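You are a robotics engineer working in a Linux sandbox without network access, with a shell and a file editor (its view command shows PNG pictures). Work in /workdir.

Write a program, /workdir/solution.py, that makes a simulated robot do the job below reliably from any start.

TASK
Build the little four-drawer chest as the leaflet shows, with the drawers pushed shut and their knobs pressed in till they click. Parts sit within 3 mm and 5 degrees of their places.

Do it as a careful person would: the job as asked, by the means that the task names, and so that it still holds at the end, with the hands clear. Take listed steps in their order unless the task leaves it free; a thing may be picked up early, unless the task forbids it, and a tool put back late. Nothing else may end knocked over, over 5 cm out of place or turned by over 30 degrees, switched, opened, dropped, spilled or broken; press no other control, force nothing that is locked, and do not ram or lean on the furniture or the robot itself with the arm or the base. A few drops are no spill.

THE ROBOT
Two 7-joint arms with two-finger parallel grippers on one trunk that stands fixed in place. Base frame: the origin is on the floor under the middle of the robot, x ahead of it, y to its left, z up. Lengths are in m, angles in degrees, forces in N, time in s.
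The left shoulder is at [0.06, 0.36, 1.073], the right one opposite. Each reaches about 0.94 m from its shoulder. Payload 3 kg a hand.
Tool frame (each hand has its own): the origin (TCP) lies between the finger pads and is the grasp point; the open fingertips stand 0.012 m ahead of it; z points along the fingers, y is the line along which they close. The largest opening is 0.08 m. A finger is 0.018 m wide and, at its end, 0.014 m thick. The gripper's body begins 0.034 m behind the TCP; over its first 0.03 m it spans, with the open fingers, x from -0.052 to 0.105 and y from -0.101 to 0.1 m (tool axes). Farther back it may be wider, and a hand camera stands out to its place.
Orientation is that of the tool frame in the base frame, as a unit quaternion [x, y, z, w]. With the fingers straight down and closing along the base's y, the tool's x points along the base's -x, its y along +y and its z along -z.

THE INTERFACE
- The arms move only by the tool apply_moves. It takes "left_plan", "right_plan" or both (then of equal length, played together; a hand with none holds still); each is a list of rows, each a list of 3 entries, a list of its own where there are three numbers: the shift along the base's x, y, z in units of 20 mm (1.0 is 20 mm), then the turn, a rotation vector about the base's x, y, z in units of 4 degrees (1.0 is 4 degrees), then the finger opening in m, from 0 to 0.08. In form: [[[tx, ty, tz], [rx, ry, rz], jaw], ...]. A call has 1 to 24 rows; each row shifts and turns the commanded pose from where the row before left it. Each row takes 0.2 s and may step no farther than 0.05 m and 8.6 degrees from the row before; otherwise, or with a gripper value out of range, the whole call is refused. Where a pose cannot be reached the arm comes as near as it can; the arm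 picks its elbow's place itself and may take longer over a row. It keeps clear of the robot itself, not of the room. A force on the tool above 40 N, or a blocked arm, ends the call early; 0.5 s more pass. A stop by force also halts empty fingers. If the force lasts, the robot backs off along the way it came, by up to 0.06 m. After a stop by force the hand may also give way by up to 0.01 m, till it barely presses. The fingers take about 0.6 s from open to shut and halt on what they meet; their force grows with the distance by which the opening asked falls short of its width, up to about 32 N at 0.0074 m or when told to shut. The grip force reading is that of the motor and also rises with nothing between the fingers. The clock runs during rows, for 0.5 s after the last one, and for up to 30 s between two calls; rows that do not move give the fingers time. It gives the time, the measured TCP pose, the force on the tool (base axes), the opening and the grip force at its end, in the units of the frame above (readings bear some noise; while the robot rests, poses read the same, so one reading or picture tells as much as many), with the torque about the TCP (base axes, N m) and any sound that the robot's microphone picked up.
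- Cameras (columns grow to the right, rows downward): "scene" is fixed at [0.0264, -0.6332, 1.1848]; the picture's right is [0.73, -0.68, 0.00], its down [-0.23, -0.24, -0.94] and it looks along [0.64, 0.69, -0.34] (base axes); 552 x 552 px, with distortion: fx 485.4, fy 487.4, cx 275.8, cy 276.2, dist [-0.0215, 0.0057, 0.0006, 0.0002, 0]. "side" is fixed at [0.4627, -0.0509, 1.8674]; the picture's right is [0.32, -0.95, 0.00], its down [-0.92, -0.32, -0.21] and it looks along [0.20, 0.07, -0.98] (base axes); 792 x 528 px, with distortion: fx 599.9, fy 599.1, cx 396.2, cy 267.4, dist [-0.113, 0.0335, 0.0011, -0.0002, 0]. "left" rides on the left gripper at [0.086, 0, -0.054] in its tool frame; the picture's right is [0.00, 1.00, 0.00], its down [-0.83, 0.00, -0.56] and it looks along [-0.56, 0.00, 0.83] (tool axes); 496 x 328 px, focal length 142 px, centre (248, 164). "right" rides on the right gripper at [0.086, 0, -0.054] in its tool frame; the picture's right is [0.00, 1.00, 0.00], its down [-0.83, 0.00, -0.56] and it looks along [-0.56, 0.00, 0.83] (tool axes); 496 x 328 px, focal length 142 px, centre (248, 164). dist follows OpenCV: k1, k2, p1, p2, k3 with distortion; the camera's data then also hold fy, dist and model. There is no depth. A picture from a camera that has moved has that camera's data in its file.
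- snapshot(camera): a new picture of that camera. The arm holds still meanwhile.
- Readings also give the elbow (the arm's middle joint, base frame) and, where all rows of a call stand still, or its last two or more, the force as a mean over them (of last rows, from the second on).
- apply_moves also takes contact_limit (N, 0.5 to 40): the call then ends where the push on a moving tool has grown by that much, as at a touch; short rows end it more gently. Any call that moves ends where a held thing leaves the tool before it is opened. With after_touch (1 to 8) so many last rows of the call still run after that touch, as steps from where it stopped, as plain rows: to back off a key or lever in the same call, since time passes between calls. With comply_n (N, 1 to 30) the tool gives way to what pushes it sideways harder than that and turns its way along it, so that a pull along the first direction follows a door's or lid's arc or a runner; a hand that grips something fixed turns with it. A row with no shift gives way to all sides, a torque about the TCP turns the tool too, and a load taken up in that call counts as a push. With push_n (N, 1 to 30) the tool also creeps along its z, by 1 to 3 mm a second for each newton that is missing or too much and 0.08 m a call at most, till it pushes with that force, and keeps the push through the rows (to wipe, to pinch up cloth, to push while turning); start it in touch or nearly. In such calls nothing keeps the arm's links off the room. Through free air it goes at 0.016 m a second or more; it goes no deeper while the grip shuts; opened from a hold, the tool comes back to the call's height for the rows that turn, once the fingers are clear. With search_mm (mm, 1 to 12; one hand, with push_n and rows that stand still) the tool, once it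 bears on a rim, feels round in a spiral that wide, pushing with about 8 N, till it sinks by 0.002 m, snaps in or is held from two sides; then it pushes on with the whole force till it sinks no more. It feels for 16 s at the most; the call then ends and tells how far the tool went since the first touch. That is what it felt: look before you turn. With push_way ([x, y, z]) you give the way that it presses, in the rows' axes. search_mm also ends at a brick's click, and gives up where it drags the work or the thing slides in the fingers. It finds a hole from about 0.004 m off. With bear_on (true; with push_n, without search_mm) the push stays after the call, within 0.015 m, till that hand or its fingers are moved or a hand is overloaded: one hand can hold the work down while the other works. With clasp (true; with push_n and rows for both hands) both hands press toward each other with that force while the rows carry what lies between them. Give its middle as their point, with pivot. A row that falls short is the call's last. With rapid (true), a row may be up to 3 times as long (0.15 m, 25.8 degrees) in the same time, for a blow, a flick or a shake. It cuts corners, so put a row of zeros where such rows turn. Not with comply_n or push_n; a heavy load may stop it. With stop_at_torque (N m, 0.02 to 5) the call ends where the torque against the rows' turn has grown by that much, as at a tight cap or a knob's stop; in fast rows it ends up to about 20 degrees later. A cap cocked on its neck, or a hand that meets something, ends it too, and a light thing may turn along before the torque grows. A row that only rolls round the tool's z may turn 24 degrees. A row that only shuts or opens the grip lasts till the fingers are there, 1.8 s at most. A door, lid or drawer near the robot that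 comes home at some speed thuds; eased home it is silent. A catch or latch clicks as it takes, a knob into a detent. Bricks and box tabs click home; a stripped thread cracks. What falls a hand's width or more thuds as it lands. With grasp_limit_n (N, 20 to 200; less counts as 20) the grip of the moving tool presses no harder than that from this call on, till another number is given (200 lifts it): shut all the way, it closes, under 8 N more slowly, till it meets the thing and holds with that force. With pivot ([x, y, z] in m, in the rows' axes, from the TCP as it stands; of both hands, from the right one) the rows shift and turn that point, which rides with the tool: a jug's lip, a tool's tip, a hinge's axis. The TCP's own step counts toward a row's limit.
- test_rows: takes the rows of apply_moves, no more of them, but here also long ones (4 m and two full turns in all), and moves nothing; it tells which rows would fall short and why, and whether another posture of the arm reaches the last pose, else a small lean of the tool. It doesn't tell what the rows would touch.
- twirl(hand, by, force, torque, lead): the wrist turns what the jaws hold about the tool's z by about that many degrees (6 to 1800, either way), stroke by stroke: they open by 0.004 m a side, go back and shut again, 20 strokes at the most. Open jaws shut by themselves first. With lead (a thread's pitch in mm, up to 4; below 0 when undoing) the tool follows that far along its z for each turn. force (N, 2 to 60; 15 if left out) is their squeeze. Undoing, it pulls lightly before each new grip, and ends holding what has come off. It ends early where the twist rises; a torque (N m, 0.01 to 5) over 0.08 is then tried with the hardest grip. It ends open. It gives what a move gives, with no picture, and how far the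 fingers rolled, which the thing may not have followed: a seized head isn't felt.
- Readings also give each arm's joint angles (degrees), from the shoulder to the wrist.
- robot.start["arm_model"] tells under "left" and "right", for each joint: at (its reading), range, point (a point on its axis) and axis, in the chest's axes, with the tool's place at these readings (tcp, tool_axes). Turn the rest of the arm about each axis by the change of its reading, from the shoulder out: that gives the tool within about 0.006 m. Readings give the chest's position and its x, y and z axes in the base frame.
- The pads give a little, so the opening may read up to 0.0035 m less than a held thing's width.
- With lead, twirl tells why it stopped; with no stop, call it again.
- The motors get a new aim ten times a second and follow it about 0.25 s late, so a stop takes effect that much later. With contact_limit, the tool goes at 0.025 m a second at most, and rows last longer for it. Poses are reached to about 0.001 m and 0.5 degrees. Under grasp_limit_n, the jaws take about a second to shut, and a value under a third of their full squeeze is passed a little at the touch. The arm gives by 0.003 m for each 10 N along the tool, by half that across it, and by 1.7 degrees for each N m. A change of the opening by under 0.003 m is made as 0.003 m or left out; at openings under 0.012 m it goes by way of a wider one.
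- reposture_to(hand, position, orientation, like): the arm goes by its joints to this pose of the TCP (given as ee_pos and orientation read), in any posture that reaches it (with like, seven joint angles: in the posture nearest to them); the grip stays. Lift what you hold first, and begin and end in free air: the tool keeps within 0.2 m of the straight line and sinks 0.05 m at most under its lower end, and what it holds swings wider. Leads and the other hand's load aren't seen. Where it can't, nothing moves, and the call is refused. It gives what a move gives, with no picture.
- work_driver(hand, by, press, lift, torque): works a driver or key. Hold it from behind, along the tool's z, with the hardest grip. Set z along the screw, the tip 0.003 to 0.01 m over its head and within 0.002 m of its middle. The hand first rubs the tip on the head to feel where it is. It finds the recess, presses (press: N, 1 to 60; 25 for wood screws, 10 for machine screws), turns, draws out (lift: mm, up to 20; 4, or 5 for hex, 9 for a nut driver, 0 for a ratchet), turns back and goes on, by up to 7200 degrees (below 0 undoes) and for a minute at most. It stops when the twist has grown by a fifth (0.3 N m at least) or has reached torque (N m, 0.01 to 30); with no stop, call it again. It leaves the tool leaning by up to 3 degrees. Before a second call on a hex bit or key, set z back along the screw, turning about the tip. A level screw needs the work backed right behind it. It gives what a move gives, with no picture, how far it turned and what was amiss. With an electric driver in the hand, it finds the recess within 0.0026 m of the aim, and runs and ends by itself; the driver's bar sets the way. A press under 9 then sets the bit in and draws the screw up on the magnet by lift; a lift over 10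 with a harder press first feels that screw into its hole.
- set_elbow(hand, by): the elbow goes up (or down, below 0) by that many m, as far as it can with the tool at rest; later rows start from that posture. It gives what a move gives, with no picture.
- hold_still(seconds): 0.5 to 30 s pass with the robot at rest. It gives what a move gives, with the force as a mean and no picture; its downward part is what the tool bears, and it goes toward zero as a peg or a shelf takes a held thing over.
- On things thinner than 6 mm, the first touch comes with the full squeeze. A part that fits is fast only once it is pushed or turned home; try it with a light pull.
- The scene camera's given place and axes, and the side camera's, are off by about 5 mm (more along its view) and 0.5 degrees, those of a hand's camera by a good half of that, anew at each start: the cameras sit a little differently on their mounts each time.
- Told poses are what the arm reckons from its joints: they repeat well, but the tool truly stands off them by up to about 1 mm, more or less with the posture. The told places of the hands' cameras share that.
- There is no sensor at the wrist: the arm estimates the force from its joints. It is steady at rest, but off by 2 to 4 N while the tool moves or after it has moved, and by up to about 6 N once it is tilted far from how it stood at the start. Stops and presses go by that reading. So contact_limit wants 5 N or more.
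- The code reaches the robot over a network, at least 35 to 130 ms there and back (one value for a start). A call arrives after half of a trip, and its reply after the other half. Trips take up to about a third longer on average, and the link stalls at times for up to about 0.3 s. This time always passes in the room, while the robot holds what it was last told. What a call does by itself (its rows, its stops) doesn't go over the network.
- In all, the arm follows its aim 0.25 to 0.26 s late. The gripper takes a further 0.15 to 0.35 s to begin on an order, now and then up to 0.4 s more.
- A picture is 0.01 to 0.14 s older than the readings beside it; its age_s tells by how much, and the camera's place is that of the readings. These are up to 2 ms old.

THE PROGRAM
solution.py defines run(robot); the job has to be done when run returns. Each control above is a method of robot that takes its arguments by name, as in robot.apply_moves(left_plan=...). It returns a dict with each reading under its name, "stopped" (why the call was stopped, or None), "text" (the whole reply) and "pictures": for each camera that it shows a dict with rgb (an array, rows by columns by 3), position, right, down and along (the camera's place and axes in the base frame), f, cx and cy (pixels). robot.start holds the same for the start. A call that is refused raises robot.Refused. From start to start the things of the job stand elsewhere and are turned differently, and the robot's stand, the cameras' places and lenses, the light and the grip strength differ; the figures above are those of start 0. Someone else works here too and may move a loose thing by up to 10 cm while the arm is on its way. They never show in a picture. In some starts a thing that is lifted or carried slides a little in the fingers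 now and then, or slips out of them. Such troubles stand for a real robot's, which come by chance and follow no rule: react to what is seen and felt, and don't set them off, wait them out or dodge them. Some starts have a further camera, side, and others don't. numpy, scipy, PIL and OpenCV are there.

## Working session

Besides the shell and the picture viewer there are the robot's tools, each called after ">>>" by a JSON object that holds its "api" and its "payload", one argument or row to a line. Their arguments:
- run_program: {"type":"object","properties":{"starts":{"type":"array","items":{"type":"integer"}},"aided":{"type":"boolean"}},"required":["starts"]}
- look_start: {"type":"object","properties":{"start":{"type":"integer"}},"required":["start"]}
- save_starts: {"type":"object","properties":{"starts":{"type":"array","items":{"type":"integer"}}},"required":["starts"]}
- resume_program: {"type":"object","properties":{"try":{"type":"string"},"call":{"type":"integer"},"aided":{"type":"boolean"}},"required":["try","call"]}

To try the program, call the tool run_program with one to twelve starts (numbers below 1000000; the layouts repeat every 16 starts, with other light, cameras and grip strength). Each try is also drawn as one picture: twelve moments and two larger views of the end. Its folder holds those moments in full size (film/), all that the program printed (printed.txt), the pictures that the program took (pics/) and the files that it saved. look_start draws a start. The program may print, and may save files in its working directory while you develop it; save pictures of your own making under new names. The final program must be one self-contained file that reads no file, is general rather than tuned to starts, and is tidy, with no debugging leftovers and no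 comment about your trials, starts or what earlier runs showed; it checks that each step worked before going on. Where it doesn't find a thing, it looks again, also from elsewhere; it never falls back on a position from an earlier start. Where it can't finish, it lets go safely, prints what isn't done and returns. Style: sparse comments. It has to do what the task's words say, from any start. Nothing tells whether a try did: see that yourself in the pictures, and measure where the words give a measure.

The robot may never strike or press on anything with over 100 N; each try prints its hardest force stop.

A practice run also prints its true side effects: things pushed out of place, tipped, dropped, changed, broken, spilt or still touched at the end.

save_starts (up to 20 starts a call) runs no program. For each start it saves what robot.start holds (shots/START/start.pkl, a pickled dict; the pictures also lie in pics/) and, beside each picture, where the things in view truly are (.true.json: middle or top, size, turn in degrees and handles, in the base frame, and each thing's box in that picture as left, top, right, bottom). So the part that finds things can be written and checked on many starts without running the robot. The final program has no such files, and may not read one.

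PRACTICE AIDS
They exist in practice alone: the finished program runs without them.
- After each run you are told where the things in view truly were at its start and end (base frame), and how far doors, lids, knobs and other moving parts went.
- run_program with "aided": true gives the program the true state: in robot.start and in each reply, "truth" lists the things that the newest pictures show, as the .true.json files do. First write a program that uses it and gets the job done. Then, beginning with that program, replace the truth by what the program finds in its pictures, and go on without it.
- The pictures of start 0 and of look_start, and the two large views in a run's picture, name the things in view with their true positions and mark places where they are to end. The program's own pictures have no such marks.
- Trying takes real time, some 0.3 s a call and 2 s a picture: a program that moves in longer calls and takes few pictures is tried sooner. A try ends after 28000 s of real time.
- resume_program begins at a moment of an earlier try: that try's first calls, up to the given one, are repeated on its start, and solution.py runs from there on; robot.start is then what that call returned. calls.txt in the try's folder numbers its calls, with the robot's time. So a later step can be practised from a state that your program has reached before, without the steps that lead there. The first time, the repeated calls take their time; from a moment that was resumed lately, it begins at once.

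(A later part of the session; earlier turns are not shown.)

```bash
cd /workdir; cat src/j_handler.py
```

```text
# ---------------------------------------------------------------- picking up and putting down

# The tool's pose in the part's frame, the opening to come with, the width read when it is held,
# and how far off the middle the open fingers come down.
Grip = namedtuple("Grip", "pose jaw width aside", defaults=[0])
Carry = namedtuple("Carry", "part grip way risk")
FRONT_TILT = 47


def grips(point, headings, tilts, jaw, width, flip=False):
    return [Grip(tool_at(np.array(point) * MM, heading, tilt, flip), jaw * MM, width * MM)
            for tilt in tilts for heading in headings]


def fingertip(T, jaw=0.0):
    """The lowest point of the fingers, or the middle of their lowest edge."""
    x, y = -np.sign(T[2, :2]) * (np.abs(T[2, :2]) > 0.1)
    return move(T, (0.009 * x, (0.0145 + jaw / 2) * y, 0.0124))


def on_tips(T, jaw=0.0):
    """The tool pose that has the lowest point of its fingers where T has its origin."""
    return shifted(T, T[:3, 3] - fingertip(T, jaw))


def pinch(point, side, heading, tilt, flip, width):
    """The fingers' very tips on a narrow thing, coming from one side along the part's x."""
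    tool = mm(*point) @ turn("y", 90 * side) @ on_tips(tool_at((0, 0, 0), heading, tilt, flip))
    return Grip(tool, (width + 14) * MM, width * MM)


PANEL_GRIPS = grips((0, 0, 90), (90, -90), (0, 15, 28), 32, 12)
BACK_GRIPS = [grip for x in (-34, 34) for grip in grips((x, 0, 87.5), (0, 180), (0, 12), 22, 6)]
DOWEL_GRIPS = [grip._replace(pose=grip.pose @ mm(x, 0, 0)) for tilt, x in ((0, 0), (20, 0), (0, 4), (0, -4), (36, 0))
               for grip in grips((0, 0, 31), range(0, 360, 30), (tilt,), 24, 7)]
TOP_GRIPS = grips((0, 0, 33), (0, 180), (0, 20, 35), 40, 14)
DRAWER_GRIPS = [grip._replace(aside=aside * MM) for jaw, aside in ((59, 0), (59, 1.2), (59, -1.2), (57, 0))
                for grip in grips((0, -43.5, 41), (90,), (FRONT_TILT,), jaw, 54, True)]
KNOB_GRIPS = grips((0, -11, 11), (90,), (FRONT_TILT,), 30, 16.5, True)
SHIFTING_GRIPS = {DRAWER: grips((0, -42, 44), (0, 180), (0, 15), 26, 9),
                  KNOB: grips((0, -6.7, 8.5), (90, -90), (0,), 30, 16.5) + grips((0, 0, 8), (0, 180), (0, 15), 38, 25.4)
                  + grips((0, -6.7, 10.5), (90, -90), (20,), 30, 16.5)}
# A lying panel is lifted by one end of its rib; the other hand then takes it by the other end of its top edge.
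RIB_GRIPS = [pinch((7.1 * side, -30 * end, 56.5), side, 90 * end, tilt, flip, 5)
             for tilt in (12, 0, 28) for flip in (False, True) for end in (1, -1) for side in (1, -1)]
END_GRIPS = [grip for flip in (False, True) for end in (1, -1)
             for grip in grips((0, -25 * end, 90), (90 * end,), (15, 28), 32, 12, flip)]
# Offsets in mm at which a held part feels for its opening: along the finger pads, and across them.
PECKS = [(0, 0), (1.6, 0), (-1.6, 0), (0, 1.3), (0, -1.3), (3.2, 0), (-3.2, 0), (4.8, 0), (-4.8, 0)]


def backed(T, height):
    """The tool drawn back along its fingers till it is so much higher."""
    return shifted(T, T[:3, 2] * height / T[2, 2])


def taking(part, grip):
    return part.pose @ grip.pose @ frame((0, grip.aside, 0))


def safest_first(options):
    """Puts off the options with little room for the fingers, and even more those that have failed before."""
    later = []
    for option in options:
        if option[2].risk:
            later.append(option)
        else:
            yield option
    yield from sorted(later, key=lambda option: option[2].risk)


def lifted(take):
    """Where the tool takes a thing first: up, and a hand that leans far also back, from under what overhangs it."""
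    return backed(raised(take, 0.012), 0.03 * (take[2, 2] > -0.72))


def leaning(corner, roll, pitch):
    """A panel's lean that makes one corner of its foot the lowest point."""
    return frame(corner) @ turn("y", np.sign(corner[0]) * roll) @ turn("x", -np.sign(corner[1]) * pitch) @ frame(-corner)


def misfit(shape, T, seat):
    """How far the lower part of a shape is from its seat, as a share of what is allowed."""
    points = shape.points[shape.points[:, 2] < 0.02]
    return np.abs((move(T, points) - move(seat, points)) / (0.003, 0.003, 0.0025)).max()


class Handler(Seer):
    def __init__(self, robot):
        super().__init__(robot)
        self.misses = []

    def carries(self, parts, grips, ref, way):
        """Options for taking one of the parts along the way, a list of its poses in the frame of ref."""
        for part, grip in itertools.product(parts, grips):
            take, put = taking(part, grip), [ref.pose @ X @ grip.pose for X in way]
            top = max(take[2, 3] + part.shape.high[2] + 0.03, put[0][2, 3])
            poses = [backed(take, 0.045), take, lifted(take), at_height(lifted(take), top), at_height(put[0], top), *put]
            fetching = sampled([take, poses[0], raised(poses[0], 0.08), *poses[:4]], 0.015, 9)
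            for arm in self.nearest_arms(take, put[-1]):
                if (arm is not self.steadying and in_range(arm, poses) and clear(fetching, grip.jaw, self.obstacles(arm))
                        and clear(sampled(poses[4:], 0.015, 9), grip.jaw, self.obstacles(arm, part))):
                    tight = part.shape is DOWEL and not clear(fetching[:4], grip.jaw, self.obstacles(arm, part), 3 * MM)
                    failed = sum(apart(take, T)[0] < 2 * MM and abs(take[:3, 1] @ T[:3, 1]) > 0.99 for T in self.misses)
                    yield arm, poses, Carry(part, grip, way, tight + 2 * failed)

    def fetch(self, options):
        """Picks up the part of the first option that works; returns the arm and the way for it, or None."""
        option = self.choose(safest_first(options))
        if option:
            arm, _, carry = option
            self.grasp(arm, carry.part, carry.grip)
            return arm, carry.way

    def approach(self, arm, part, grip):
        """Brings the open fingers to just over the part, as the hand's camera sees it."""
        take, planned = functools.partial(taking, part, grip), part.pose
        hover = move(part.pose, part.shape.points)[:, 2].max() - take()[2, 3] + 0.022
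        arm.jaw = grip.jaw
        self.travel(arm, backed(take(), max(hover + 0.02, 0.045)))
        if part.shape is DOWEL:
            self.sight_dowel(arm, part, backed(take(), hover))
            return arm.go(backed(take(), hover - 0.006), pace=0.02)
        for _ in range(4):
            moved = self.sight(arm.look(), part)
            if np.any(np.greater(apart(planned, part.pose), (0.012, 8))):
                raise Trouble(f"the {part.name} has been moved")
            if moved < 1.5 * MM and arm.pose[2, 3] < take()[2, 3] + hover + 0.01:
                break
            arm.go(backed(take(), hover), pace=0.02)

    def grasp(self, arm, part, grip):
        self.approach(arm, part, grip)
        take = taking(part, grip)
        if arm.feel(between(arm.aim, take)[:3]) and arm.pose[2, 3] > take[2, 3] + 2.5 * MM:
            self.misses.append(take)
            raise Trouble(f"the fingers met something on their way to the {part.name}", part)
        for tries_left in (1, 0):
            arm.grip(0)
            arm.rest()
            excess = arm.width - grip.width
            if abs(excess) < 3 * MM:
                break
            arm.grip(grip.jaw)
            if excess < 0 or not tries_left:
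                self.misses.append(take)
                raise Trouble(f"the fingers missed the {part.name}", part)
            arm.shift(UP * 2 * MM)  # they may have shut on its holder
        arm.grip_used, arm.held, part.origin = grip, part, part.pose
        offset = (inv(arm.pose) @ take)[:3, 3] * (1, 0, 1)
        part.pose = part.gripped = shifted(inv(grip.pose), offset)
        part.hand = arm.hand
        if arm.other.held:
            giver, arm.other.held = arm.other, None
            giver.grip(giver.grip_used.jaw)
            giver.shift(-giver.pose[:3, 2] * 0.1)
        taken = arm.aim
        arm.go(raised(taken, 0.012), lifted(taken), pace=0.008)

    def release(self, arm, away):
        part, arm.held = arm.held, None
        part.pose, part.hand = arm.pose @ part.pose, None
        arm.grip(arm.grip_used.jaw)
        arm.rest(1)
        arm.shift(away, 0.01)

    def tool_for(self, arm, pose):
        return pose @ inv(arm.held.pose)

    def short(self, arm, pose, way):
        """How far the held part still has to go along the way to get to a pose."""
        return between(arm.pose @ arm.held.pose, pose)[:3] @ way

    def advance(self, arm, pose, limit=6):
        """Moves the held part to a pose, by the hand's true lean, unless it touches something first."""
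        reached = frame(arm.aim[:3, 3], arm.pose[:3, :3]) @ arm.held.pose
        return arm.feel(between(reached, pose)[:3], limit)

    def observe(self, arm, ref):
        """Measures the held part and the chest in one picture."""
        view, chest = arm.look(), self.world.chest
        self.sight_held(view, arm.held)
        if arm.held.shape is DRAWER and (arm.grip_used.pose @ arm.held.pose)[2, 3] < -6 * MM:
            raise Trouble("the drawer has slid to the fingertips")
        if arm.held is not self.world.top and self.sight(view, chest, 0.4) > 0.012:  # the top hides it
            raise Trouble("the chest has been moved")
        if ref is not chest:
            ref.pose, play = chest.pose @ ref.seat, 1.5 if ref.shape is DOWEL_HOLE else 0.7  # a side panel may lean
            fit([view], {ref: sigmas(play, 0.7, 0, 0, 0, 0.5, chest.pose[:3, :3])}, self.world.scene, (2, 1.2))

    def align(self, arm, ref, X, standoff=None):
        """Brings the held part to X in the frame of ref, as the hand's camera sees the two."""
        for look in range(4):
            self.observe(arm, ref)
            goal = self.tool_for(arm, ref.pose @ X)
            off, angle = apart(arm.aim, goal)
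            if look and off < MM and angle < 0.4:
                break
            if standoff is not None and (off > 4 * MM or angle > 2):
                arm.go(self.tool_for(arm, ref.pose @ standoff), pace=0.008)
            arm.go(goal, pace=0.008)

    def enter(self, arm, goal, way, depth, sunk):
        """Gets the held part to sink so far into an opening of this depth before the goal; feels for it if need be."""
        aside, start = arm.pose[:3, 1], depth + 0.003
        across, inside = unit(np.cross(aside, way)), depth - sunk
        for a, b in PECKS:
            offset = (a * across + b * aside) * MM
            if not self.advance(arm, shifted(goal, offset - way * start)):
                self.advance(arm, shifted(goal, offset - way * max(depth - 0.022, -0.004)))
            if self.short(arm, goal, way) > inside:
                arm.press(way, 9, 3)
            if self.short(arm, goal, way) < inside:
                arm.held.pose = arm.held.gripped = shifted(arm.held.pose, -offset @ arm.pose[:3, :3])
                return True
            start = self.short(arm, goal, way) + 0.003
            arm.shift(-way * 0.005)
        self.advance(arm, shifted(goal, -way * inside))
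        arm.press(way, 9, 2, search_mm=3)
        return self.short(arm, goal, way) < inside

    def corner_first(self, arm, goal, corner):
        """Dips a corner of the leaning panel into its slot, slides it to the slot's end and side, and rights it."""
        side, end = np.sign(corner[:2])
        stages = [(-2, -2.5, 5, 1.5), (-2, 1, 5, 1.5), (-2, 2, 5, 0), (1.5, 2, 5, 0), (2.5, 2, 0, 0)]
        poses = [goal @ mm(side * x, end * y, 7) @ leaning(corner, roll, pitch) for x, y, roll, pitch in stages]
        arm.go(self.tool_for(arm, raised(poses[0], 0.008)), pace=0.008)
        self.advance(arm, raised(poses[0], -0.005), 5)
        tools = sampled([self.tool_for(arm, T) for T in poses], 0.002, 1)
        arm.play([between(A, B) for A, B in zip(tools, tools[1:])], push_n=6, push_way=[0, 0, -1])

    def lower(self, arm, seat, depth, corner=None):
        """Lowers the held part into its seat on the chest, which it enters so far above it."""
        part, chest = arm.held, self.world.chest
        ref = Part("hole", DOWEL_HOLE, frame(seat[:3, 3])) if part.shape is DOWEL else chest
        above = raised(seat, depth + 0.018)
        self.travel(arm, self.tool_for(arm, chest.pose @ above))
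        for _ in range(3):
            self.align(arm, ref, raised(inv(ref.seat) @ seat, depth + 0.01))
            goal = ref.pose @ inv(ref.seat) @ seat
            if corner is not None:
                self.corner_first(arm, goal, corner)
            elif self.enter(arm, goal, -UP, depth, min(depth / 4, 0.007)) and self.short(arm, goal, -UP) > 2 * MM:
                arm.feel(-UP * (self.short(arm, goal, -UP) + 0.004), 12)
            arm.press(-UP, 12, 3)
            # A part that is well inside is not lifted again, as that would lift its seat too.
            inside = abs(self.short(arm, goal, -UP)) < (0.6 * depth if corner is None else 1.8 * MM)
            if not inside:
                self.observe(arm, chest)
            if inside or misfit(part.shape, arm.pose @ part.pose, chest.pose @ seat) < 1:
                high = part.shape is DOWEL or self.short(arm, goal, -UP) > 2 * MM
                self.release(arm, UP * 0.04)
                if high:
                    self.tamp(arm, part, goal)
                self.world.attach(part, seat)
                return self.sight(arm.look(), chest, 0.35)
            arm.shift(UP * (depth + 0.012 - self.short(arm, goal, -UP)), 0.006)
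        arm.go(self.tool_for(arm, chest.pose @ above), pace=0.008)
        raise Trouble(f"the {part.name} does not go into its seat", chest)

    def tamp(self, arm, part, goal):
        """Pushes a part down to the goal with the shut fingertips, which also feel whether it is there."""
        head = move(goal, (0, 0, part.shape.high[2]))

        def proud():
            return fingertip(arm.pose)[2] - head[2]

        arm.grip(0)
        self.try_travel(arm, tool_at(head + UP * 0.04, yaw_of(arm.aim) + 180))
        arm.go(shifted(arm.aim, (head - fingertip(arm.aim)) * (1, 1, 0)), pace=0.015)
        arm.feel(-UP * (proud() + 0.003))
        arm.press(-UP, 12, 5)
        if proud() > 1.2 * MM:
            arm.press(-UP, 30, 8, bear_on=True)
            for _ in range(15):
                before = proud()
                arm.call("hold_still", seconds=6)
                if before - proud() < 0.2 * MM:
                    break
        left = proud()
        arm.shift(UP * 0.048, 0.008)
        if left < -5 * MM:
            raise Trouble(f"the {part.name} is not in its seat", part)
        if left > 3 * MM:
            print(f"The {part.name} stands {left / MM:.0f} mm proud of its place.")

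    def set_down(self, arm, pose, height=0.018):
        """Sets the held part down by feel, from so high over its place."""
        part = arm.held
        self.travel(arm, self.tool_for(arm, raised(pose, height)))
        self.sight_held(arm.look(), part)
        arm.go(self.tool_for(arm, raised(pose, height)), pace=0.008)
        arm.feel(-UP * (height + 0.008), 5)
        self.release(arm, -arm.pose[:3, 2] * 0.04)
        part.pose = pose
        self.sight(arm.look(), part)

    def put_back(self, arm):
        """Returns what the hand holds to where it was taken, else sets it down on what is below."""
        part = arm.held
        for alone, height in itertools.product((False, True), (0.06, 0.03, 0.09)):
            if alone:
                self.leave_chest()
            if self.route(arm, self.tool_for(arm, raised(part.origin, height))):
                return self.set_down(arm, part.origin, height)
        arm.feel(-UP * (move(arm.pose @ part.pose, part.shape.points)[:, 2].min() - self.world.level + 0.005), 5)
        self.release(arm, UP * 0.04)
        raise Trouble(f"the {part.name} could not be put back", part)

    def let_go(self, arm):
        """Frees the hand of what it holds, or draws it back from what it is close to."""
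        if arm.held:
            self.put_back(arm)
        elif arm is not self.steadying and not clear([arm.pose], arm.width, self.obstacles(arm), 0.004):
            arm.shift(-arm.pose[:3, 2] * 0.04, 0.01)

    def relocate(self, part, grips, places):
        """Sets the part down at the first of the places that an arm can take it to."""
        bench = self.world.bench
        for T in places:
            taken = self.fetch(self.carries([part], grips, bench, [inv(bench.pose) @ X for X in (raised(T, 0.015), T)]))
            if taken:
                self.set_down(taken[0], T)
                return True

    def receipts(self, giver, tool, pose, part, ways):
        """Options for the other hand to take a panel at this pose, off the giver's tool, along one of the ways."""
        for grip, way in ways:
            take = pose @ grip.pose
            poses = [backed(take, 0.065), take] + [self.world.chest.pose @ X @ grip.pose for X in way]
            if take[2, 2] < -0.4 and clear(sampled(poses[:2], 0.02, 9), grip.jaw, [hand_at(tool, 0.02)], 0.008):
                yield giver.other, poses, Carry(part, grip, way, 0)

    def offers(self, part, ways):
        """Options for lifting a panel by its rib to where the other hand can take it."""
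        bench, y = self.world.bench, self.world.gap_middle(0.1)[0]
        for yaw, lean, grip, hand in itertools.product((0, 35, -35, 70, -70), (45, 60), RIB_GRIPS, (1, -1)):
            side = np.sign(grip.pose[0, 3])
            X = flat(0.08, y, 0.17, 90 * hand * side + yaw) @ turn("y", -side * lean)
            ribbed = np.isclose((side * part.shape.points[:, 0]).max(), 12 * MM)
            for arm, poses, carry in self.carries([part] * int(ribbed), [grip], bench, [X]):
                onward = self.receipts(arm, poses[-1], bench.pose @ X, part, ways)
                if arm.hand == HANDS[hand < 0] and any(self.postures(taker, way) for taker, way, _ in onward):
                    yield arm, poses, carry

    def hand_over(self, part, ways):
        """Gets a lying panel into a hand by its top edge; returns what fetch does."""
        taken = self.fetch(self.offers(part, ways))
        if not taken:
            return None
        giver, (X,) = taken
        self.travel(giver, self.tool_for(giver, self.world.bench.pose @ X))
        self.sight_held(giver.look(), part)
        held, origin = part.pose, part.origin
        part.pose, part.hand, self.steadying = giver.pose @ held, None, giver
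        try:
            taken = self.fetch(self.receipts(giver, giver.pose, part.pose, part, ways))
        finally:
            self.steadying = None
            part.origin = origin if giver.held else part.holder.pose @ part.home
            if giver.held:
                part.pose, part.hand = held, giver.hand
        if not taken:
            raise Trouble(f"the other hand cannot take the {part.name}")
        self.retire(giver)
        return taken
```

```bash
cd /workdir; cat src/k_job.py
```

```text
# ---------------------------------------------------------------- the job

DRAWER_WAY = [mm(0, -128, 6), mm(0, -106, 0.75), mm(0, -40, 0.75)]
KNOB_WAY = [KNOB_SEAT @ mm(0, -45, 0), KNOB_SEAT]
HOLD_SPOTS = [(x, 42, 132) for x in (0, -30, 30)] + [(x, y, 132) for y in (42, 28, 14) for x in (-71, 71)]
DRAWER_PUSH = tool_at((0, -0.0615, 0.026), 90, FRONT_TILT, True)


def either_way(seat):
    return [seat, seat @ turn("z", 180)]


# Leaning fingertips set into a slot of the plinth, by which it can be slid and turned.
WEDGES = [Grip(on_tips(mm(x, y, 22) @ turn("z", heading) @ tool_at((-0.0045, 0, -0.004), 0, 22, flip)), jaw, 0)
          for x, y, jaw in [(0, -3.5, 0.055)] + [(x, y, jaw) for y, jaw in ((3, 0.06), (-18, 0.03), (24, 0.03))
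                                                 for x in (-PITCH, PITCH)]
          for flip in (False, True) for heading in (0, 180)]
# A finger's corner hooked into an end of the middle slot: it reaches farther, but only draws the plinth along.
HOOKS = [Grip(on_tips(mm(0, y, 19) @ turn("z", heading) @ mm(5, -3.75 * side, 0) @ turn("x", 18 * side)
                      @ tool_at((0, 0, 0), 0, tilt, flip), 0.07), 0.07, 0)
         for y, heading in ((-50.25, 90), (43.25, -90)) for tilt, flip in ((28, False), (36, True)) for side in (1, -1)]


class Job(Handler):
    def __init__(self, robot):
        super().__init__(robot)
        self.station = None

    # ---- where the chest is built

    def front_poses(self, chest):
        """Where the tool has to be for the drawers and knobs of a chest with this pose."""
        return [chest @ seat @ X @ grip.pose for seat in DRAWER_SEATS
                for way, grip in ((DRAWER_WAY, DRAWER_GRIPS[0]), (KNOB_WAY, KNOB_GRIPS[0])) for X in way]

    def holds(self, arm, chest):
        """Options for bearing on the top with shut fingers, out of the way of the hand that works at the front."""
        things = [hand_at(T, 0.06) for T in self.front_poses(chest)[8:]]
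        carcass = Thing("chest", self.world.carcass, chest)
        for tilt, spot, heading, roll in itertools.product(range(0, 76, 15), HOLD_SPOTS, range(0, 360, 30), (0, 180, 90, 270)):
            T = on_tips(chest @ mm(*spot) @ tool_at((0, 0, 0), heading, tilt) @ turn("z", roll))
            poses = [raised(T, 0.05), T]
            if in_range(arm, poses) and clear(poses[::-1], 0, things, 0.012) and clear([raised(T, 0.004)], 0, [carcass]):
                yield arm, poses, None

    def worth(self, chest):
        """In how many ways, up to five, the chest could be held there; 0 if it could not be built there."""
        world, back = self.world, self.world.panels[3]
        arm, front = self.nearest_arms(world.board.pose)[0], self.front_poses(chest)
        fixed = [world.bench, world.rack, world.board]
        if any(touch(PLINTH, raised(chest, 0.008), t.shape, t.pose, 0.006) for t in fixed):
            return 0
        if not (clear(front, 0.06, fixed + world.knobs + world.drawers, 0.002) and self.postures(arm, front)):
            return 0
        backs = ([back.pose @ grip.pose, raised(chest @ S @ grip.pose, 0.12), chest @ S @ grip.pose]
                 for grip in BACK_GRIPS for S in either_way(back.seat))
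        if not any(self.postures(hand, poses) for poses in backs for hand in self.arms):
            return 0
        holds = (1 for _, poses, _ in self.holds(arm.other, chest) if self.postures(arm.other, poses))
        return sum(itertools.islice(holds, 5))

    def choose_station(self):
        best = 0
        for yaw, x, aside in itertools.product((0, 20, -20, 50, -50), (0.135, 0.115, 0.1, 0.085), (0.025, 0.012, 0)):
            y, to_rack = self.world.gap_middle(x)
            station = self.world.bench.pose @ flat(x, y + to_rack * aside, 0, yaw) @ FACING
            if best < 5 and (worth := self.worth(station)) > best:
                best, self.station = worth, station
        if not best:
            raise Trouble("no place to build the chest at")

    # ---- step 1: the plinth

    def plinth_path(self):
        world, start = self.world, self.world.chest.pose
        things = world.obstacles(world.chest, world.bench, world.leaflet, *world.dowels)
        spots = [move(world.bench.pose, (x, world.gap_middle(x)[0] + dy, 0))
                 for x in (0.16, 0.135, 0.19, 0.11, 0.22) for dy in (0, 0.008, -0.008)]
        ways = [[]] + [[frame(p, start[:3, :3]), frame(p, self.station[:3, :3])] for p in spots]
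        for margin, way in itertools.product((0.012, 0.005, 0.001), ways):
            path = sampled([start, *way, self.station], 0.01, 5)
            free = [T for T in path if min(apart(T, end)[0] + apart(T, end)[1] * 0.002 for end in (start, self.station)) > 2 * margin]
            if not any(touch(PLINTH, T, t.shape, t.pose, margin) for T in free for t in things):
                return path
        raise Trouble("no room to slide the plinth")

    def clear_dowels(self, path):
        """Stands dowels aside that are in the plinth's way or would be shut in; returns one that stays in its way."""
        world = self.world
        for dowel in world.dowels:
            others, walls = world.obstacles(world.chest, *world.panels), Thing("chest", world.walls, self.station)
            takes = ([backed(T, 0.06), T, raised(T, 0.11)] for T in (dowel.pose @ grip.pose for grip in DOWEL_GRIPS))
            in_way = any(touch(PLINTH, T, DOWEL, dowel.pose, 0.01) for T in path)
            if in_way or not any(clear(poses, 0.024, others) and clear(sampled(poses, 0.02, 9), 0.024, [walls], 0.005)
                                 and any(self.postures(arm, poses) for arm in self.arms) for poses in takes):
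                if not self.relocate(dowel, DOWEL_GRIPS, world.free_places(dowel, [dowel.pose], path[::2])) and in_way:
                    return dowel

    def path_away(self, dowel):
        """A short slide of the plinth that gives the fingers room at a dowel."""
        start, things = self.world.chest.pose, self.world.obstacles(self.world.chest, self.world.bench)
        ends = [shifted(start, move(turn("z", heading), (0.03, 0, 0))) for heading in range(0, 360, 30)]
        for end in sorted(ends, key=lambda T: -PLINTH.distance(move(inv(T), dowel.pose[:3, 3]))):
            path = sampled([start, end], 0.005, 5)
            if not any(touch(PLINTH, T, t.shape, t.pose, MM) for T in path[1:] for t in things):
                return path
        raise Trouble("a dowel is in the plinth's way")

    def strokes(self, path):
        """Options for sliding the plinth along the path, or along as much of it as may be."""
        legs = [(WEDGES, path[:max(2, int(share * len(path)))]) for share in (1, 0.7, 0.45, 0.25)]
        for length in (0.075, 0.035):
            leg = [frame(T[:3, 3], path[0][:3, :3]) for T in path if apart(path[0], T)[0] < length]
            way = unit(move(inv(path[0]), leg[-1][:3, 3]))
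            legs.append(([hook for hook in HOOKS if np.sign(hook.pose[1, 3]) * way[1] > 0.6], leg))
        for wedge, leg in ((wedge, leg) for wedges, leg in legs for wedge in wedges):
            poses = [T @ wedge.pose for T in leg]
            before, after = [raised(poses[0], 0.06), raised(poses[0], 0.03)], [poses[-1], raised(poses[-1], 0.04)]
            for arm in self.nearest_arms(poses[0], poses[-1]):
                things = self.obstacles(arm, self.world.chest)
                if in_range(arm, poses) and clear(before + poses[::2] + after, wedge.jaw, things, 0.004):
                    yield arm, before[1:] + poses[:-1:max(4, len(poses) // 10)] + after, (wedge, leg)

    def bring_plinth(self):
        chest = self.world.chest
        for _ in range(10):
            off, angle = apart(chest.pose, self.station)
            if off < 0.006 and angle < 3:
                self.station = chest.pose
                self.clear_dowels([chest.pose])
                return
            path = self.plinth_path()
            if dowel := self.clear_dowels(path):
                path = self.path_away(dowel)
            option = self.choose(self.strokes(path))
            if not option:
                raise Trouble("no way to slide the plinth")
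            arm, _, (wedge, leg) = option
            arm.jaw = wedge.jaw
            self.travel(arm, raised(chest.pose @ wedge.pose, 0.06))
            for height in (0.02, 0.008):
                view = arm.look()
                self.sight(view, chest)
                if self.world.slot_contrast([view]) < -0.05:
                    chest.pose = chest.pose @ turn("z", 180)
                if np.any(np.greater(apart(chest.pose, path[0]), (0.008, 6))):
                    raise Trouble("the plinth is not as it was")
                arm.go(raised(chest.pose @ wedge.pose, height), pace=0.02)
            arm.feel(-UP * 0.012)
            if arm.pose[2, 3] > (chest.pose @ wedge.pose)[2, 3] + 0.006:
                raise Trouble("the fingertips missed the plinth's slot", chest)
            arm.press(-UP, 8, 3)
            poses = [T @ wedge.pose for T in sampled([chest.pose] + leg[1:], 0.005, 3)]
            arm.play([between(A, B) * [1, 1, 0, 0, 0, 1] for A, B in zip(poses, poses[1:])], push_n=8, push_way=[0, 0, -1])
            chest.pose = flat(*(arm.pose @ inv(wedge.pose))[:2, 3], self.world.level, yaw_of(arm.pose @ inv(wedge.pose)))
            arm.shift(UP * 0.05)
            self.sight(arm.look(), chest)
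        raise Trouble("the plinth does not get to its place")

    # ---- steps 2 to 6: the carcass

    def fit_from_above(self, parts, choices, depth, corner=None):
        """Fits one of the parts by the first of the choices (grip, seat) that the arms can manage."""
        loose, lean = [part for part in parts if not part.fitted], np.eye(4) if corner is None else leaning(corner, 5, 1.5)
        ways = [(grip, [raised(S, depth + 0.018), raised(S @ lean, 0.004), S]) for grip, S in choices]
        taken = self.fetch(option for grip, way in ways for option in self.carries(loose, [grip], self.world.chest, way))
        if not taken and not upright(loose[0].pose):
            taken = self.hand_over(loose[0], ways)
        if not taken:
            raise Trouble(f"no way to fit the {parts[0].name}", min(loose, key=lambda part: part.match))
        arm, way = taken
        self.lower(arm, way[-1], depth, corner)

    def fit_panel(self, panel):
        if panel.shape is BACK:
            self.fit_from_above([panel], itertools.product(BACK_GRIPS, either_way(panel.seat)), 0.096)
        else:
            seat = self.world.chest.pose @ panel.seat
            side = np.sign(move(inv(seat), self.nearest_arms(panel.pose, seat)[0].chain.shoulder)[0])
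            corner = np.array([side * 6 * MM, panel.shape.low[1], 0])
            self.fit_from_above([panel], itertools.product(PANEL_GRIPS + END_GRIPS, [panel.seat]), 0.008, corner)

    def fit_dowel(self, seat):
        """The camera had best look along the panel: then a dowel that misses its hole cannot pass beside it."""
        choices = [(grip, S) for heading in (90, 60, 120, 30, 150, 0) for grip in DOWEL_GRIPS
                   for S in either_way(seat @ turn("z", heading - yaw_of(grip.pose)))]
        self.fit_from_above(self.world.dowels, choices, 0.014)

    def fit_top(self):
        top = self.world.top
        self.fit_from_above([top], itertools.product(TOP_GRIPS, either_way(top.seat)), 0.016)

    # ---- steps 7 and 8: drawers and knobs

    def steady_chest(self):
        if self.steadying:
            return self.renew_hold()
        chest = self.world.chest
        option = self.choose(self.holds(self.nearest_arms(self.world.board.pose)[1], chest.pose))
        if not option:
            raise Trouble("no way to hold the chest")
        arm, (above, T), _ = option
        arm.jaw = 0
        self.travel(arm, above)
        if self.sight(arm.look(), chest, enough=0.35) > 0.008:
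            raise Trouble("the chest has been moved")
        arm.go(raised(T, 0.008), pace=0.02)
        arm.feel(-UP * 0.014)
        arm.press(-UP, 26, bear_on=True)
        self.steadying = arm

    def renew_hold(self):
        """An overload of either arm ends the push."""
        if self.steadying.force[2] < 12:
            self.steadying.press(-UP, 26, bear_on=True)

    def fetch_from_board(self, parts, grips, ref, way):
        """Picks up a drawer or knob for the front. One that is out of the wrist's reach is first set down nearer."""
        loose, homes = [part for part in parts if not part.fitted], [part.holder.pose @ part.home for part in parts]

        def handy(part, place):
            here, part.pose = part.pose, place
            good = (apart(here, place)[0] > 0.005 and self.world.vacant(part, raised(place, 2 * MM), 0)
                    and any(self.postures(arm, poses) for arm, poses, _ in self.carries([part], grips, ref, way)))
            part.pose = here
            return good

        for _ in range(3):
            self.steady_chest()
            taken = self.fetch(self.carries(loose, grips, ref, way))
            if taken:
                return taken[0]
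            self.leave_chest()
            if not any(self.relocate(part, SHIFTING_GRIPS[part.shape], (T for T in homes if handy(part, T)))
                       for part in loose):
                break
        raise Trouble(f"no way to take a {parts[0].name}", min(loose, key=lambda part: part.match))

    def fit_drawer(self, seat):
        world, chest = self.world, self.world.chest
        arm = self.fetch_from_board(world.drawers, DRAWER_GRIPS, chest, [seat @ X for X in DRAWER_WAY])
        drawer = arm.held
        self.travel(arm, self.tool_for(arm, chest.pose @ seat @ DRAWER_WAY[0]))
        for _ in range(4):
            self.renew_hold()
            self.align(arm, chest, seat @ DRAWER_WAY[1], seat @ DRAWER_WAY[0])
            inward, goal = chest.pose[:3, 1], chest.pose @ seat @ mm(0, 0, 0.75)
            if self.enter(arm, goal, inward, 0.093, 0.007):
                arm.feel(inward * (self.short(arm, goal, inward) - 0.04), 10)
            if self.short(arm, goal, inward) < 0.046:
                self.release(arm, -inward * 0.035)
                return world.attach(drawer, seat)
            arm.shift(inward * (self.short(arm, goal, inward) - 0.112), 0.006)
        raise Trouble("the drawer does not go into its opening")

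    def shut(self, seat):
        """Pushes a drawer home with the shut fingertips."""
        self.steady_chest()
        arm, chest = self.steadying.other, self.world.chest
        inward, home = chest.pose[:3, 1], chest.pose @ seat @ DRAWER_PUSH
        arm.grip(0)
        if not self.choose([(arm, [shifted(home, -inward * 0.055), shifted(home, -inward * 0.003)], None)]):
            raise Trouble("no way to shut the drawer")
        self.travel(arm, shifted(home, -inward * 0.055))
        for limit in (7, 14, 22):
            arm.feel(inward * (between(arm.pose, home)[:3] @ inward + 0.004), limit)
            stop = arm.pose
            if between(stop, home)[:3] @ inward < 1.5 * MM:
                break
        arm.shift(-inward * 0.05)
        self.sight(arm.look(), chest, 0.4)
        if between(stop, chest.pose @ seat @ DRAWER_PUSH)[:3] @ inward > 5 * MM:
            raise Trouble("the drawer is not shut")

    def fit_knob(self, drawer):
        chest = self.world.chest
        arm = self.fetch_from_board(self.world.knobs, KNOB_GRIPS, drawer, KNOB_WAY)
        knob, clicks = arm.held, arm.clicks
        self.travel(arm, self.tool_for(arm, drawer.pose @ KNOB_WAY[0]))
        for _ in range(3):
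            self.renew_hold()
            self.align(arm, drawer, KNOB_SEAT @ mm(0, -38, 0))
            inward, goal = chest.pose[:3, 1], drawer.pose @ KNOB_SEAT
            for force in (12, 17, 23) if self.enter(arm, goal, inward, 0.0072, 0.0046) else ():
                if arm.clicks == clicks:
                    arm.press(inward, force, 6)
            if arm.clicks > clicks:
                self.release(arm, -inward * 0.045)
                return self.world.attach(knob, drawer.seat @ KNOB_SEAT)
            arm.shift(inward * (self.short(arm, goal, inward) - 0.05), 0.008)
        raise Trouble("the knob does not click in")

    # ---- the whole

    def attempt(self, step, *arguments):
        """Does a step, and again after a trouble, unless its part has been fitted by then."""
        lost, troubles, fitted = [], [], self.world.fitted
        while True:
            try:
                self.recover(lost)
                if fitted == self.world.fitted:
                    step(*arguments)
                return
            except Trouble as trouble:
                print("trouble:", trouble)
                troubles.append(str(trouble))
                if len(troubles) > 9 or troubles.count(troubles[-1]) > 3:
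                    raise
                if trouble.missing and trouble.missing not in lost:
                    lost.append(trouble.missing)

    def recover(self, lost):
        for arm in self.arms:
            self.let_go(arm)
        while lost:
            self.leave_chest()
            self.search(lost[-1])
            lost.pop()

    def build(self):
        world = self.world
        self.attempt(self.find_bench)
        self.attempt(self.survey)
        self.choose_station()
        self.attempt(self.bring_plinth)
        for panel in world.panels:
            self.attempt(self.fit_panel, panel)
        for seat in DOWEL_SEATS:
            self.attempt(self.fit_dowel, seat)
        self.attempt(self.fit_top)
        for seat in DRAWER_SEATS:
            self.attempt(self.fit_drawer, seat)
            self.attempt(self.shut, seat)
        for drawer in sorted(world.drawers, key=lambda drawer: drawer.seat[2, 3]):
            self.attempt(self.fit_knob, drawer)

    def withdraw(self):
        """Lets go of everything and takes the hands clear."""
        for step, arm in itertools.product((self.let_go, self.retire), self.arms):
            try:
                self.leave_chest()
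                step(arm)
            except Trouble as trouble:
                print("trouble:", trouble)


def run(robot):
    job = Job(robot)
    try:
        job.build()
    except Trouble as trouble:
        print("Not finished:", trouble, "- not fitted:", ", ".join(p.name for p in job.world.parts[1:] if not p.fitted))
    job.withdraw()
```

```bash
cd /workdir; cat src/i_seer.py src/f_arm.py; cat r1.py; cat x0.py
```

```text
# ---------------------------------------------------------------- looking

# Places of the hand over the bench: x, y, z, heading, tilt.
SURVEY = [(0.14, 0.27, 0.21, 0, 0), (0.17, 0.20, 0.21, -70, 0), (0.17, 0.30, 0.21, 70, 0), (0.22, 0.25, 0.21, 0, 20),
          (0.13, 0.03, 0.21, 0, 0), (0.20, 0.00, 0.19, -50, 15), (0.20, -0.02, 0.19, 50, 15),
          (0.17, -0.20, 0.17, 0, 0), (0.20, -0.19, 0.17, 70, 0), (0.23, -0.30, 0.17, 0, 15), (0.20, -0.34, 0.17, -70, 0)]
STANDING = sigmas(1.5, 1.5, 0.5, 0, 0, 1.5)


class Seer(Mover):
    def views_from(self, places):
        views = []
        for x, y, z, heading, tilt in places:
            poses = [self.world.bench.pose @ tool_at((x, y, z + dz), heading, tilt) for dz in (0, 0.05, 0.1)]
            option = self.choose((arm, [T], None) for T in poses for arm in self.nearest_arms(T)
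                                 if arm is not self.steadying and not arm.held
                                 and clear([T], OPEN, self.obstacles(arm), 0.015))
            if option:
                arm, (T,), _ = option
                self.try_travel(arm, T, OPEN)
                views.append(arm.look())
        return views

    def find_bench(self):
        views = [View(self.robot.start["pictures"][arm.hand], arm.eye, arm.width, arm.other.pose) for arm in self.arms]
        for view in views:
            calibrate_on_fingers(view)
        level = min(arm.chain.shoulder[2] for arm in self.arms) - 0.29
        for bearing in (0, -45, 45):
            mat = find_mat(views, level)
            self.world.bench.pose = turn("z", bearing) @ frame((0.5, 0, level)) if mat is None else mat
            views += self.views_from([(0, -0.1, 0.25, 0, 0), (0.13, 0.1, 0.25, 0, 0)])
            mat = find_mat(views, level)
            if mat is not None:
                self.world.bench.pose = find_mat(views, bench_height(views, mat))
                return
        raise Trouble("the work mat was not found")

    def survey(self):
        world, views = self.world, []
        for offset in ((0, 0, 0, 0, 0), (-0.04, 0.05, 0.02, 0, 0), (0, -0.06, 0, -20, 0)):
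            views += self.views_from(np.add(SURVEY, offset))
            if world.find_fixtures(views):
                break
        else:
            raise Trouble("rack and board were not found")
        for part in world.take_stock(views, [arm.eye for arm in self.arms]):
            self.search(part)

    def views_round(self, part, headings):
        x, y, _ = move(inv(self.world.bench.pose) @ part.pose, part.shape.middle)
        return self.views_from([(np.clip(x, 0.05, 0.22), y, 0.16, heading, 10) for heading in headings])

    def search(self, part):
        """Looks for a part round the place where it was last known, then all over the bench."""
        last = part.pose
        views = [] if last is None else self.views_round(part, (-60, 0, 60))
        for places in ([], SURVEY, np.add(SURVEY, (-0.03, 0.06, -0.04, 20, 0)))[not views:]:
            views += self.views_from(places)
            found = self.world.find(views, part)
            if found and not upright(part.pose):
                views += self.views_round(part, (80, 25, -25, -80))
                part.pose = last
                found = self.world.find(views, part)
            if found:
                return self.world.follow_chest()
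            part.pose = last
        raise Trouble(f"the {part.name} was not found")

    def sight(self, view, thing, enough=GOOD):
        """Refines the pose of a thing that stands on something; returns by how much it was off."""
        before, spin = thing.pose, 0 if thing.shape in (DOWEL, KNOB) else 0.03 / thing.shape.radius
        spreads = [sigmas(size, size, 0, 0, 0, min(size * spin, 17)) for size in (7, 25)[:1 + (thing.shape is not DOWEL)]]
        if refine([view], thing, STANDING, spreads, self.world.scene) < enough:
            thing.pose = before
            raise Trouble(f"the {thing.name} is not where it was", thing)
        if thing.shape is DOWEL:
            thing.pose = before
        self.world.follow_chest()
        return np.linalg.norm(thing.pose[:3, 3] - before[:3, 3])

    def sight_dowel(self, arm, dowel, here):
        """One view hardly tells how far away a dowel stands: the hand comes down to here and rolls aside for more."""
        views, before, things = [arm.look()], dowel.pose, self.obstacles(arm)
        arm.go(here, pace=0.02)
        views.append(arm.look())
        for height, angle in itertools.product((0, 0.03), (80, -80, 45, -45)):
            way = [raised(here, height), raised(here, height) @ turn("z", angle)]
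            camera = move(way[1], arm.eye.pose[:3, 3])
            hidden = any(t.shape.hides(move(inv(t.pose), camera), move(inv(t.pose) @ dowel.pose, [DOWEL.middle]))[0]
                         for t in things if t is not dowel)
            if not hidden and clear(sampled(way, 0.015, 9), arm.jaw, things, 0.005) and arm.can_follow(*way):
                arm.go(*way)
                views.append(arm.look())
                arm.go(way[0], here)
                break
        if refine(views, dowel, sigmas(2, 2, 2, 0, 0, 0), [sigmas(5, 5, 2, 0, 0, 0)], self.world.scene) < GOOD:
            dowel.pose = before
            raise Trouble("the dowel is not where it was", dowel)
        dowel.pose = frame((*dowel.pose[:2, 3], before[2, 3]), before[:3, :3])

    def sight_held(self, view, part):
        """Measures how the part lies between the fingers, where it may have slid or swung."""
        near = hinged(sigmas(1.2, 0.3, 1.2, 0.3, 0.8, 0.3), part.gripped)
        wide = [hinged(sigmas(x, 0, z, 0, swing, 0), part.gripped) for x, z, swing in ((2, 2, 7), (9, 9, 2))]
        if part.shape is DOWEL:  # dowel and knob are too small for the picture to tell how far away they are
            near, wide = sigmas(0.3, 0.7, 0.2, 0, 0, 0), []
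        elif part.shape is KNOB:
            near, *wide = (sigmas(x, y, 0, 0, 0, 0, part.pose[:3, :3]) for x, y in ((0.3, 1), (0, 6)))
        part.pose = part.gripped
        if refine([view], part, near, wide, self.world.scene) < 0.4:
            part.pose = part.gripped
        elif apart(part.pose, part.gripped)[0] > 2.5 * MM:
            part.gripped = part.pose

# ---------------------------------------------------------------- arms

OPEN = 0.08
DOWN = np.diag([-1.0, 1.0, -1.0, 1.0])
NICHE = (-0.59, 0.51)  # the bench's y at which an arm's joints meet the walls


class Trouble(Exception):
    """A step went wrong; missing is the part that has to be looked for again, if any."""

    def __init__(self, message, missing=None):
        super().__init__(message)
        self.missing = missing


def tool_at(p, heading, tilt=0, flip=False):
    """Fingers down, leaning by tilt toward heading; the camera is behind them, or ahead if flipped."""
    return frame(p) @ turn("z", heading) @ turn("y", -tilt) @ turn("z", 180 * flip) @ DOWN


def raised(T, dz):
    return shifted(T, UP * dz)


def at_height(T, z):
    return raised(T, z - T[2, 3])


def sampled(poses, length, degrees):
    """The poses with more of them in between, at most so far apart."""
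    dense = [poses[0]]
    for A, B in zip(poses, poses[1:]):
        off, angle = apart(A, B)
        count, d = int(np.ceil(max(off / length, angle / degrees))), between(A, B)
        dense += [nudged(A, d * (i + 1) / count) for i in range(count)]
    return dense


class Arm:
    def __init__(self, robot, hand, state, bench):
        self.robot, self.hand, self.state, self.bench = robot, hand, state, bench
        chest = frame(state["chest position"], np.array(state["chest axes"]).T)
        self.chain = Chain(state["arm_model"][hand], chest)
        self.eye = Eye(hand)
        self.jaw = OPEN
        self.other = self.held = self.grip_used = None
        self.clicks = 0
        self.aim = self.pose

    def reading(self, name):
        return np.array(self.state[f"{self.hand}_{name}"])

    @property
    def pose(self):
        return frame(self.reading("ee_pos"), Rotation.from_quat(self.reading("orientation")).as_matrix())

    @property
    def force(self):
        return self.reading("wrist_force")

    @property
    def width(self):
        return float(self.reading("gripper_width"))

    @property
    def joints(self):
        return np.radians(self.reading("joint angles"))

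    def call(self, control, **arguments):
        try:
            reply = getattr(self.robot, control)(**arguments)
        except self.robot.Refused as refusal:
            self.aim = self.pose
            raise Trouble(f"the robot refused a move: {refusal}")
        self.state.update(reply)
        off, angle = apart(self.aim, self.pose)
        if reply["stopped"] or "push_n" in arguments or off > 1.3 * MM or angle > 0.7:
            self.aim = self.pose
        self.clicks += bool(re.search("heard:.*(snap|click)", reply["text"]))
        if self.held and ("left the tool" in (reply["stopped"] or "") or self.width < 2 * MM):
            part, self.held = self.held, None
            part.pose, part.hand = self.pose @ part.pose, None
            raise Trouble(f"the {part.name} slipped out of the fingers", part)
        return reply

    def row(self, step):
        return [[float(v) / 0.02 for v in step[:3]], [float(v) / 4 for v in np.degrees(step[3:])], float(self.jaw)]

    def leeway(self, q):
        """For postures (n, 7): how far the arm is from the walls."""
        y = move(inv(self.bench.pose), self.chain.forward(q)[2][:, 2:])[..., 1]
        return np.minimum(y - NICHE[0], NICHE[1] - y).min(1)

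    def safe_rows(self, steps):
        """How many of the steps can be played without the elbow drifting to a wall."""
        q, T, doubt = self.joints[None], self.aim, 0
        for count, step in enumerate(steps):
            if step.any():
                T, before = nudged(T, step), self.leeway(q)[0]
                q = self.chain.solve(T, q, 3)[0]
                doubt += np.linalg.norm(step * (1, 1, 1, 0.25, 0.25, 0.25)) * (0.1 if self.chain.margin(q)[0] > 12 else 0.6)
                if self.leeway(q)[0] < min(doubt, before - 0.5 * MM):
                    return count
        return len(steps)

    def play(self, steps, **options):
        steps, start = steps or [np.zeros(6)], self.aim
        while steps:
            count = self.safe_rows(steps[:24])
            if count < min(3, len(steps)):
                self.call("set_elbow", hand=self.hand, by=0.25)
                count = self.safe_rows(steps[:24])
            if not count:
                raise Trouble(f"the {self.hand} elbow is too near the wall")
            rows, steps = steps[:count], steps[count:]
            self.aim = functools.reduce(nudged, rows, self.aim)
            reply = self.call("apply_moves", **{self.hand + "_plan": [self.row(step) for step in rows]}, **options)
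            if reply["stopped"]:
                break
        if apart(start, self.aim)[0] > 0.03:
            self.aim = nudged(self.aim, between(self.aim, self.pose) / 2)
        return reply

    def steps(self, poses, pace):
        """Eased steps through the poses, each at most pace long."""
        steps, here = [], self.aim
        for T in poses:
            d, here = between(here, T), T
            size = max(np.linalg.norm(d[:3]) / pace, np.degrees(np.linalg.norm(d[3:])) / 8)
            if size < 1e-3 and len(poses) > 1:
                continue
            share = np.ones(max(1, int(np.ceil(size))))
            if len(share) > 1:
                share = np.r_[0.35, share[1:], 0.65, 0.25]
            steps += [d * s for s in share / share.sum()] + [np.zeros(6)] * int(size > 1)
        return steps

    def go(self, *poses, pace=0.04, jaw=None, **options):
        if jaw is not None:
            self.jaw = jaw
        for way in (poses, poses[-1:]):
            reply = self.play(self.steps(way, pace), **options)
            off, angle = apart(self.pose, poses[-1])
            if reply["stopped"] or off > 0.01 or off < 1.3 * MM and angle < 0.7:
                break
        return reply

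    def shift(self, d, pace=0.015, **options):
        rows = max(1, int(np.ceil(np.linalg.norm(d) / pace)))
        return self.play([np.r_[d / rows, 0, 0, 0]] * rows, **options)

    def feel(self, d, limit=6):
        """Moves by d unless the hand touches something first; tells whether it did."""
        return bool(self.shift(d, 0.005, contact_limit=limit)["stopped"])

    def press(self, way, force, rows=4, **options):
        self.rest(rows, push_n=force, push_way=[float(v) for v in way], **options)

    def rest(self, rows=2, **options):
        return self.play([np.zeros(6)] * rows, **options)

    def grip(self, jaw, **options):
        self.jaw = jaw
        self.rest(1, **options)
        return self.width

    def look(self):
        picture = self.robot.snapshot(camera=self.hand)["pictures"][self.hand]
        return View(picture, self.eye, self.width, self.other.pose)

    def raise_elbow(self):
        """Brings the elbow back up if it has drifted to one side."""
        if self.chain.swing(self.chain.forward(self.joints[None])[2])[0] > 0.09:
            self.call("set_elbow", hand=self.hand, by=0.25)

    def can_follow(self, *poses):
        chain = (self.aim,) + poses
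        rows = [self.row(between(A, B)) for A, B in zip(chain, poses)]
        try:
            return "fall short" not in self.robot.test_rows(**{self.hand + "_plan": rows})["text"]
        except self.robot.Refused:
            return False

    def reposture(self, T, like):
        return self.call("reposture_to", hand=self.hand, position=T[:3, 3].tolist(),
                         orientation=Rotation.from_matrix(T[:3, :3]).as_quat().tolist(), like=np.degrees(like).tolist())


def make_arms(robot, bench):
    state = dict(robot.start)
    left, right = (Arm(robot, hand, state, bench) for hand in HANDS)
    left.other, right.other = right, left
    return left, right

import numpy as np
def run(robot):
    s=robot.start; h='left'; P=np.array(s[h+'_ee_pos'])*1e3; cmd=P.copy(); P0=P.copy()
    def go(*targets,**k):
        nonlocal cmd; rows=[]
        for t in targets: rows.append([list((np.array(t)-cmd)/20),[0,0,0],0.0]); cmd=np.array(t,float)
        r=robot.apply_moves(**{h+'_plan':rows},**k); return np.array(r[h+'_ee_pos'])*1e3,r
    z=888.9; print(P0)
    for dy in (-2.1,-1.4,-0.7,0,0.7,1.4,2.1):
        out=[]
        for dx in (-2.1,-1.4,-0.7,0,0.7,1.4,2.1,2.8,3.5):
            x,y=727.2+dx,130.6+dy
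            p,r=go([cmd[0],cmd[1],z+3],[x,y,z+3],[x,y,z+3],[x,y,z],[x,y,z-2.5]); out.append('%4.1f/%.0f'%(p[2]-z,r[h+'_wrist_force'][2]))
        print('%4.1f'%dy,' '.join(out))
    go([cmd[0],cmd[1],z+8]); r=robot.snapshot(camera=h); print([(t['name'],t['centre'],t.get('tilt')) for t in r['truth'] if t['name'] in('dowel','left side panel','chest plinth')],cmd)
import time, traceback
def note(x):
    with open('trace.txt','a') as f: f.write('# %s\n'%x)
_attempt=Job.attempt
def _att(self,step,*a):
    note('# '+step.__name__)
    _attempt(self,step,*a)
    print('%s%.0f'%(step.__name__[4:7],self.arms[0].state['time_s']),end=' ')
Job.attempt=_att
_T=Trouble.__init__
def _t(self,m,*a):
    _T(self,m,*a); note('TROUBLE '+m); job=_JOB[0]; W=job.world
    e=dict(msg=m,state={k:v for k,v in job.arms[0].state.items() if k!='pictures'},bench=W.bench.pose,leaflet=(W.leaflet.shape.boxes,W.leaflet.pose),rack=W.rack.pose,board=W.board.pose,
           parts=[(p.pose,p.hand,p.fitted,p.seat) for p in W.parts],station=job.station,steadying=job.steadying and job.steadying.hand,eyes=[a.eye.pose for a in job.arms],jaws=[a.jaw for a in job.arms],nviews=_N[0])
    with open('troubles.pkl','ab') as f: pickle.dump(e,f)
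_JOB=[None]; _J=Job.__init__
def _j(self,r): _J(self,r); _JOB[0]=self
Job.__init__=_j
Trouble.__init__=_t
def _event(job,kind,view,thing,before):
    W=job.world
    e=dict(kind=kind,n=view.n,i=W.parts.index(thing),before=before,after=thing.pose,match=thing.match,eye=view.eye.pose,rack=W.rack.pose,board=W.board.pose,
           parts=[(p.pose,p.hand,p.fitted,p.seat) for p in W.parts],truth=view.truth,t=job.arms[0].state['time_s'])
    with open('events.pkl','ab') as f: pickle.dump(e,f)
def _err(view,thing):
    if not view.truth: return ''
    c=move(view.placed(thing),(PLINTH if thing.name=='plinth' else thing.shape).middle)
    d=min((np.array(t['centre'])-c for t in view.truth if 'centre' in t and (thing.name.split()[0] in t['name'])),key=np.linalg.norm,default=np.ones(3))
    return ' TRUE%s'%np.round(d*1e3,1)
_sight=Seer.sight
def _s(self,view,thing,*a,**k):
    b=thing.pose
    try: d=_sight(self,view,thing,*a,**k)
    finally:
        note('sight v%d %s m%.2f %s%s'%(view.n,thing.name,thing.match,show(thing.pose),_err(view,thing))); _event(self,'sight',view,thing,b)
    return d
Seer.sight=_s
_sd=Seer.sight_dowel
def _s3(self,arm,dowel,here):
    b=dowel.pose
    try: _sd(self,arm,dowel,here)
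    finally:
        view=_V[0]; note('sight v%d dowel m%.2f %s%s'%(view.n,dowel.match,show(dowel.pose),_err(view,dowel))); _event(self,'sight',view,dowel,b)
Seer.sight_dowel=_s3; _V=[None]
_sh=Seer.sight_held
def _s2(self,view,part):
    b=part.pose; _sh(self,view,part); arm=self.arms[HANDS.index(part.hand)]
    note('held v%d %s m%.2f off %s%s'%(view.n,part.name,part.match,show(arm.grip_used.pose@part.pose),_err(view,part))); _event(self,'held',view,part,b)
Seer.sight_held=_s2
_V2=View.__init__; _N=[0]; _TRUTH=[None]
def _num(self,*a,**k):
    _V2(self,*a,**k); self.n=_N[0]; _N[0]+=1; self.truth=_TRUTH[0]; _V[0]=self
View.__init__=_num
_cf=Arm.can_follow
def _c(self,*poses):
    chain=(self.aim,)+poses; rows=[self.row(between(A,B)) for A,B in zip(chain,poses)]
    try: text=self.robot.test_rows(**{self.hand+'_plan':rows})['text']
    except self.robot.Refused as e: note('refused %s'%e); return False
    if 'fall short' in text: note('test %s n%d %s'%(self.hand[0],len(rows),text[:110].replace('\n',' ')))
    return 'fall short' not in text
Arm.can_follow=_c
_ro=Mover.route
def _r(self,arm,B,*a):
    w=_ro(self,arm,B,*a)
    if w is None: note('noroute %s %s'%(arm.hand[0],show(B)))
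    return w
Mover.route=_r
_run=run
def run(robot):
    class Spy:
        def __getattr__(s,k): return getattr(robot,k)
        def snapshot(s,**k):
            r=robot.snapshot(**k); _TRUTH[0]=r.get('truth'); return r
    try: _run(Spy())
    except Exception: print(traceback.format_exc()[-900:])
```

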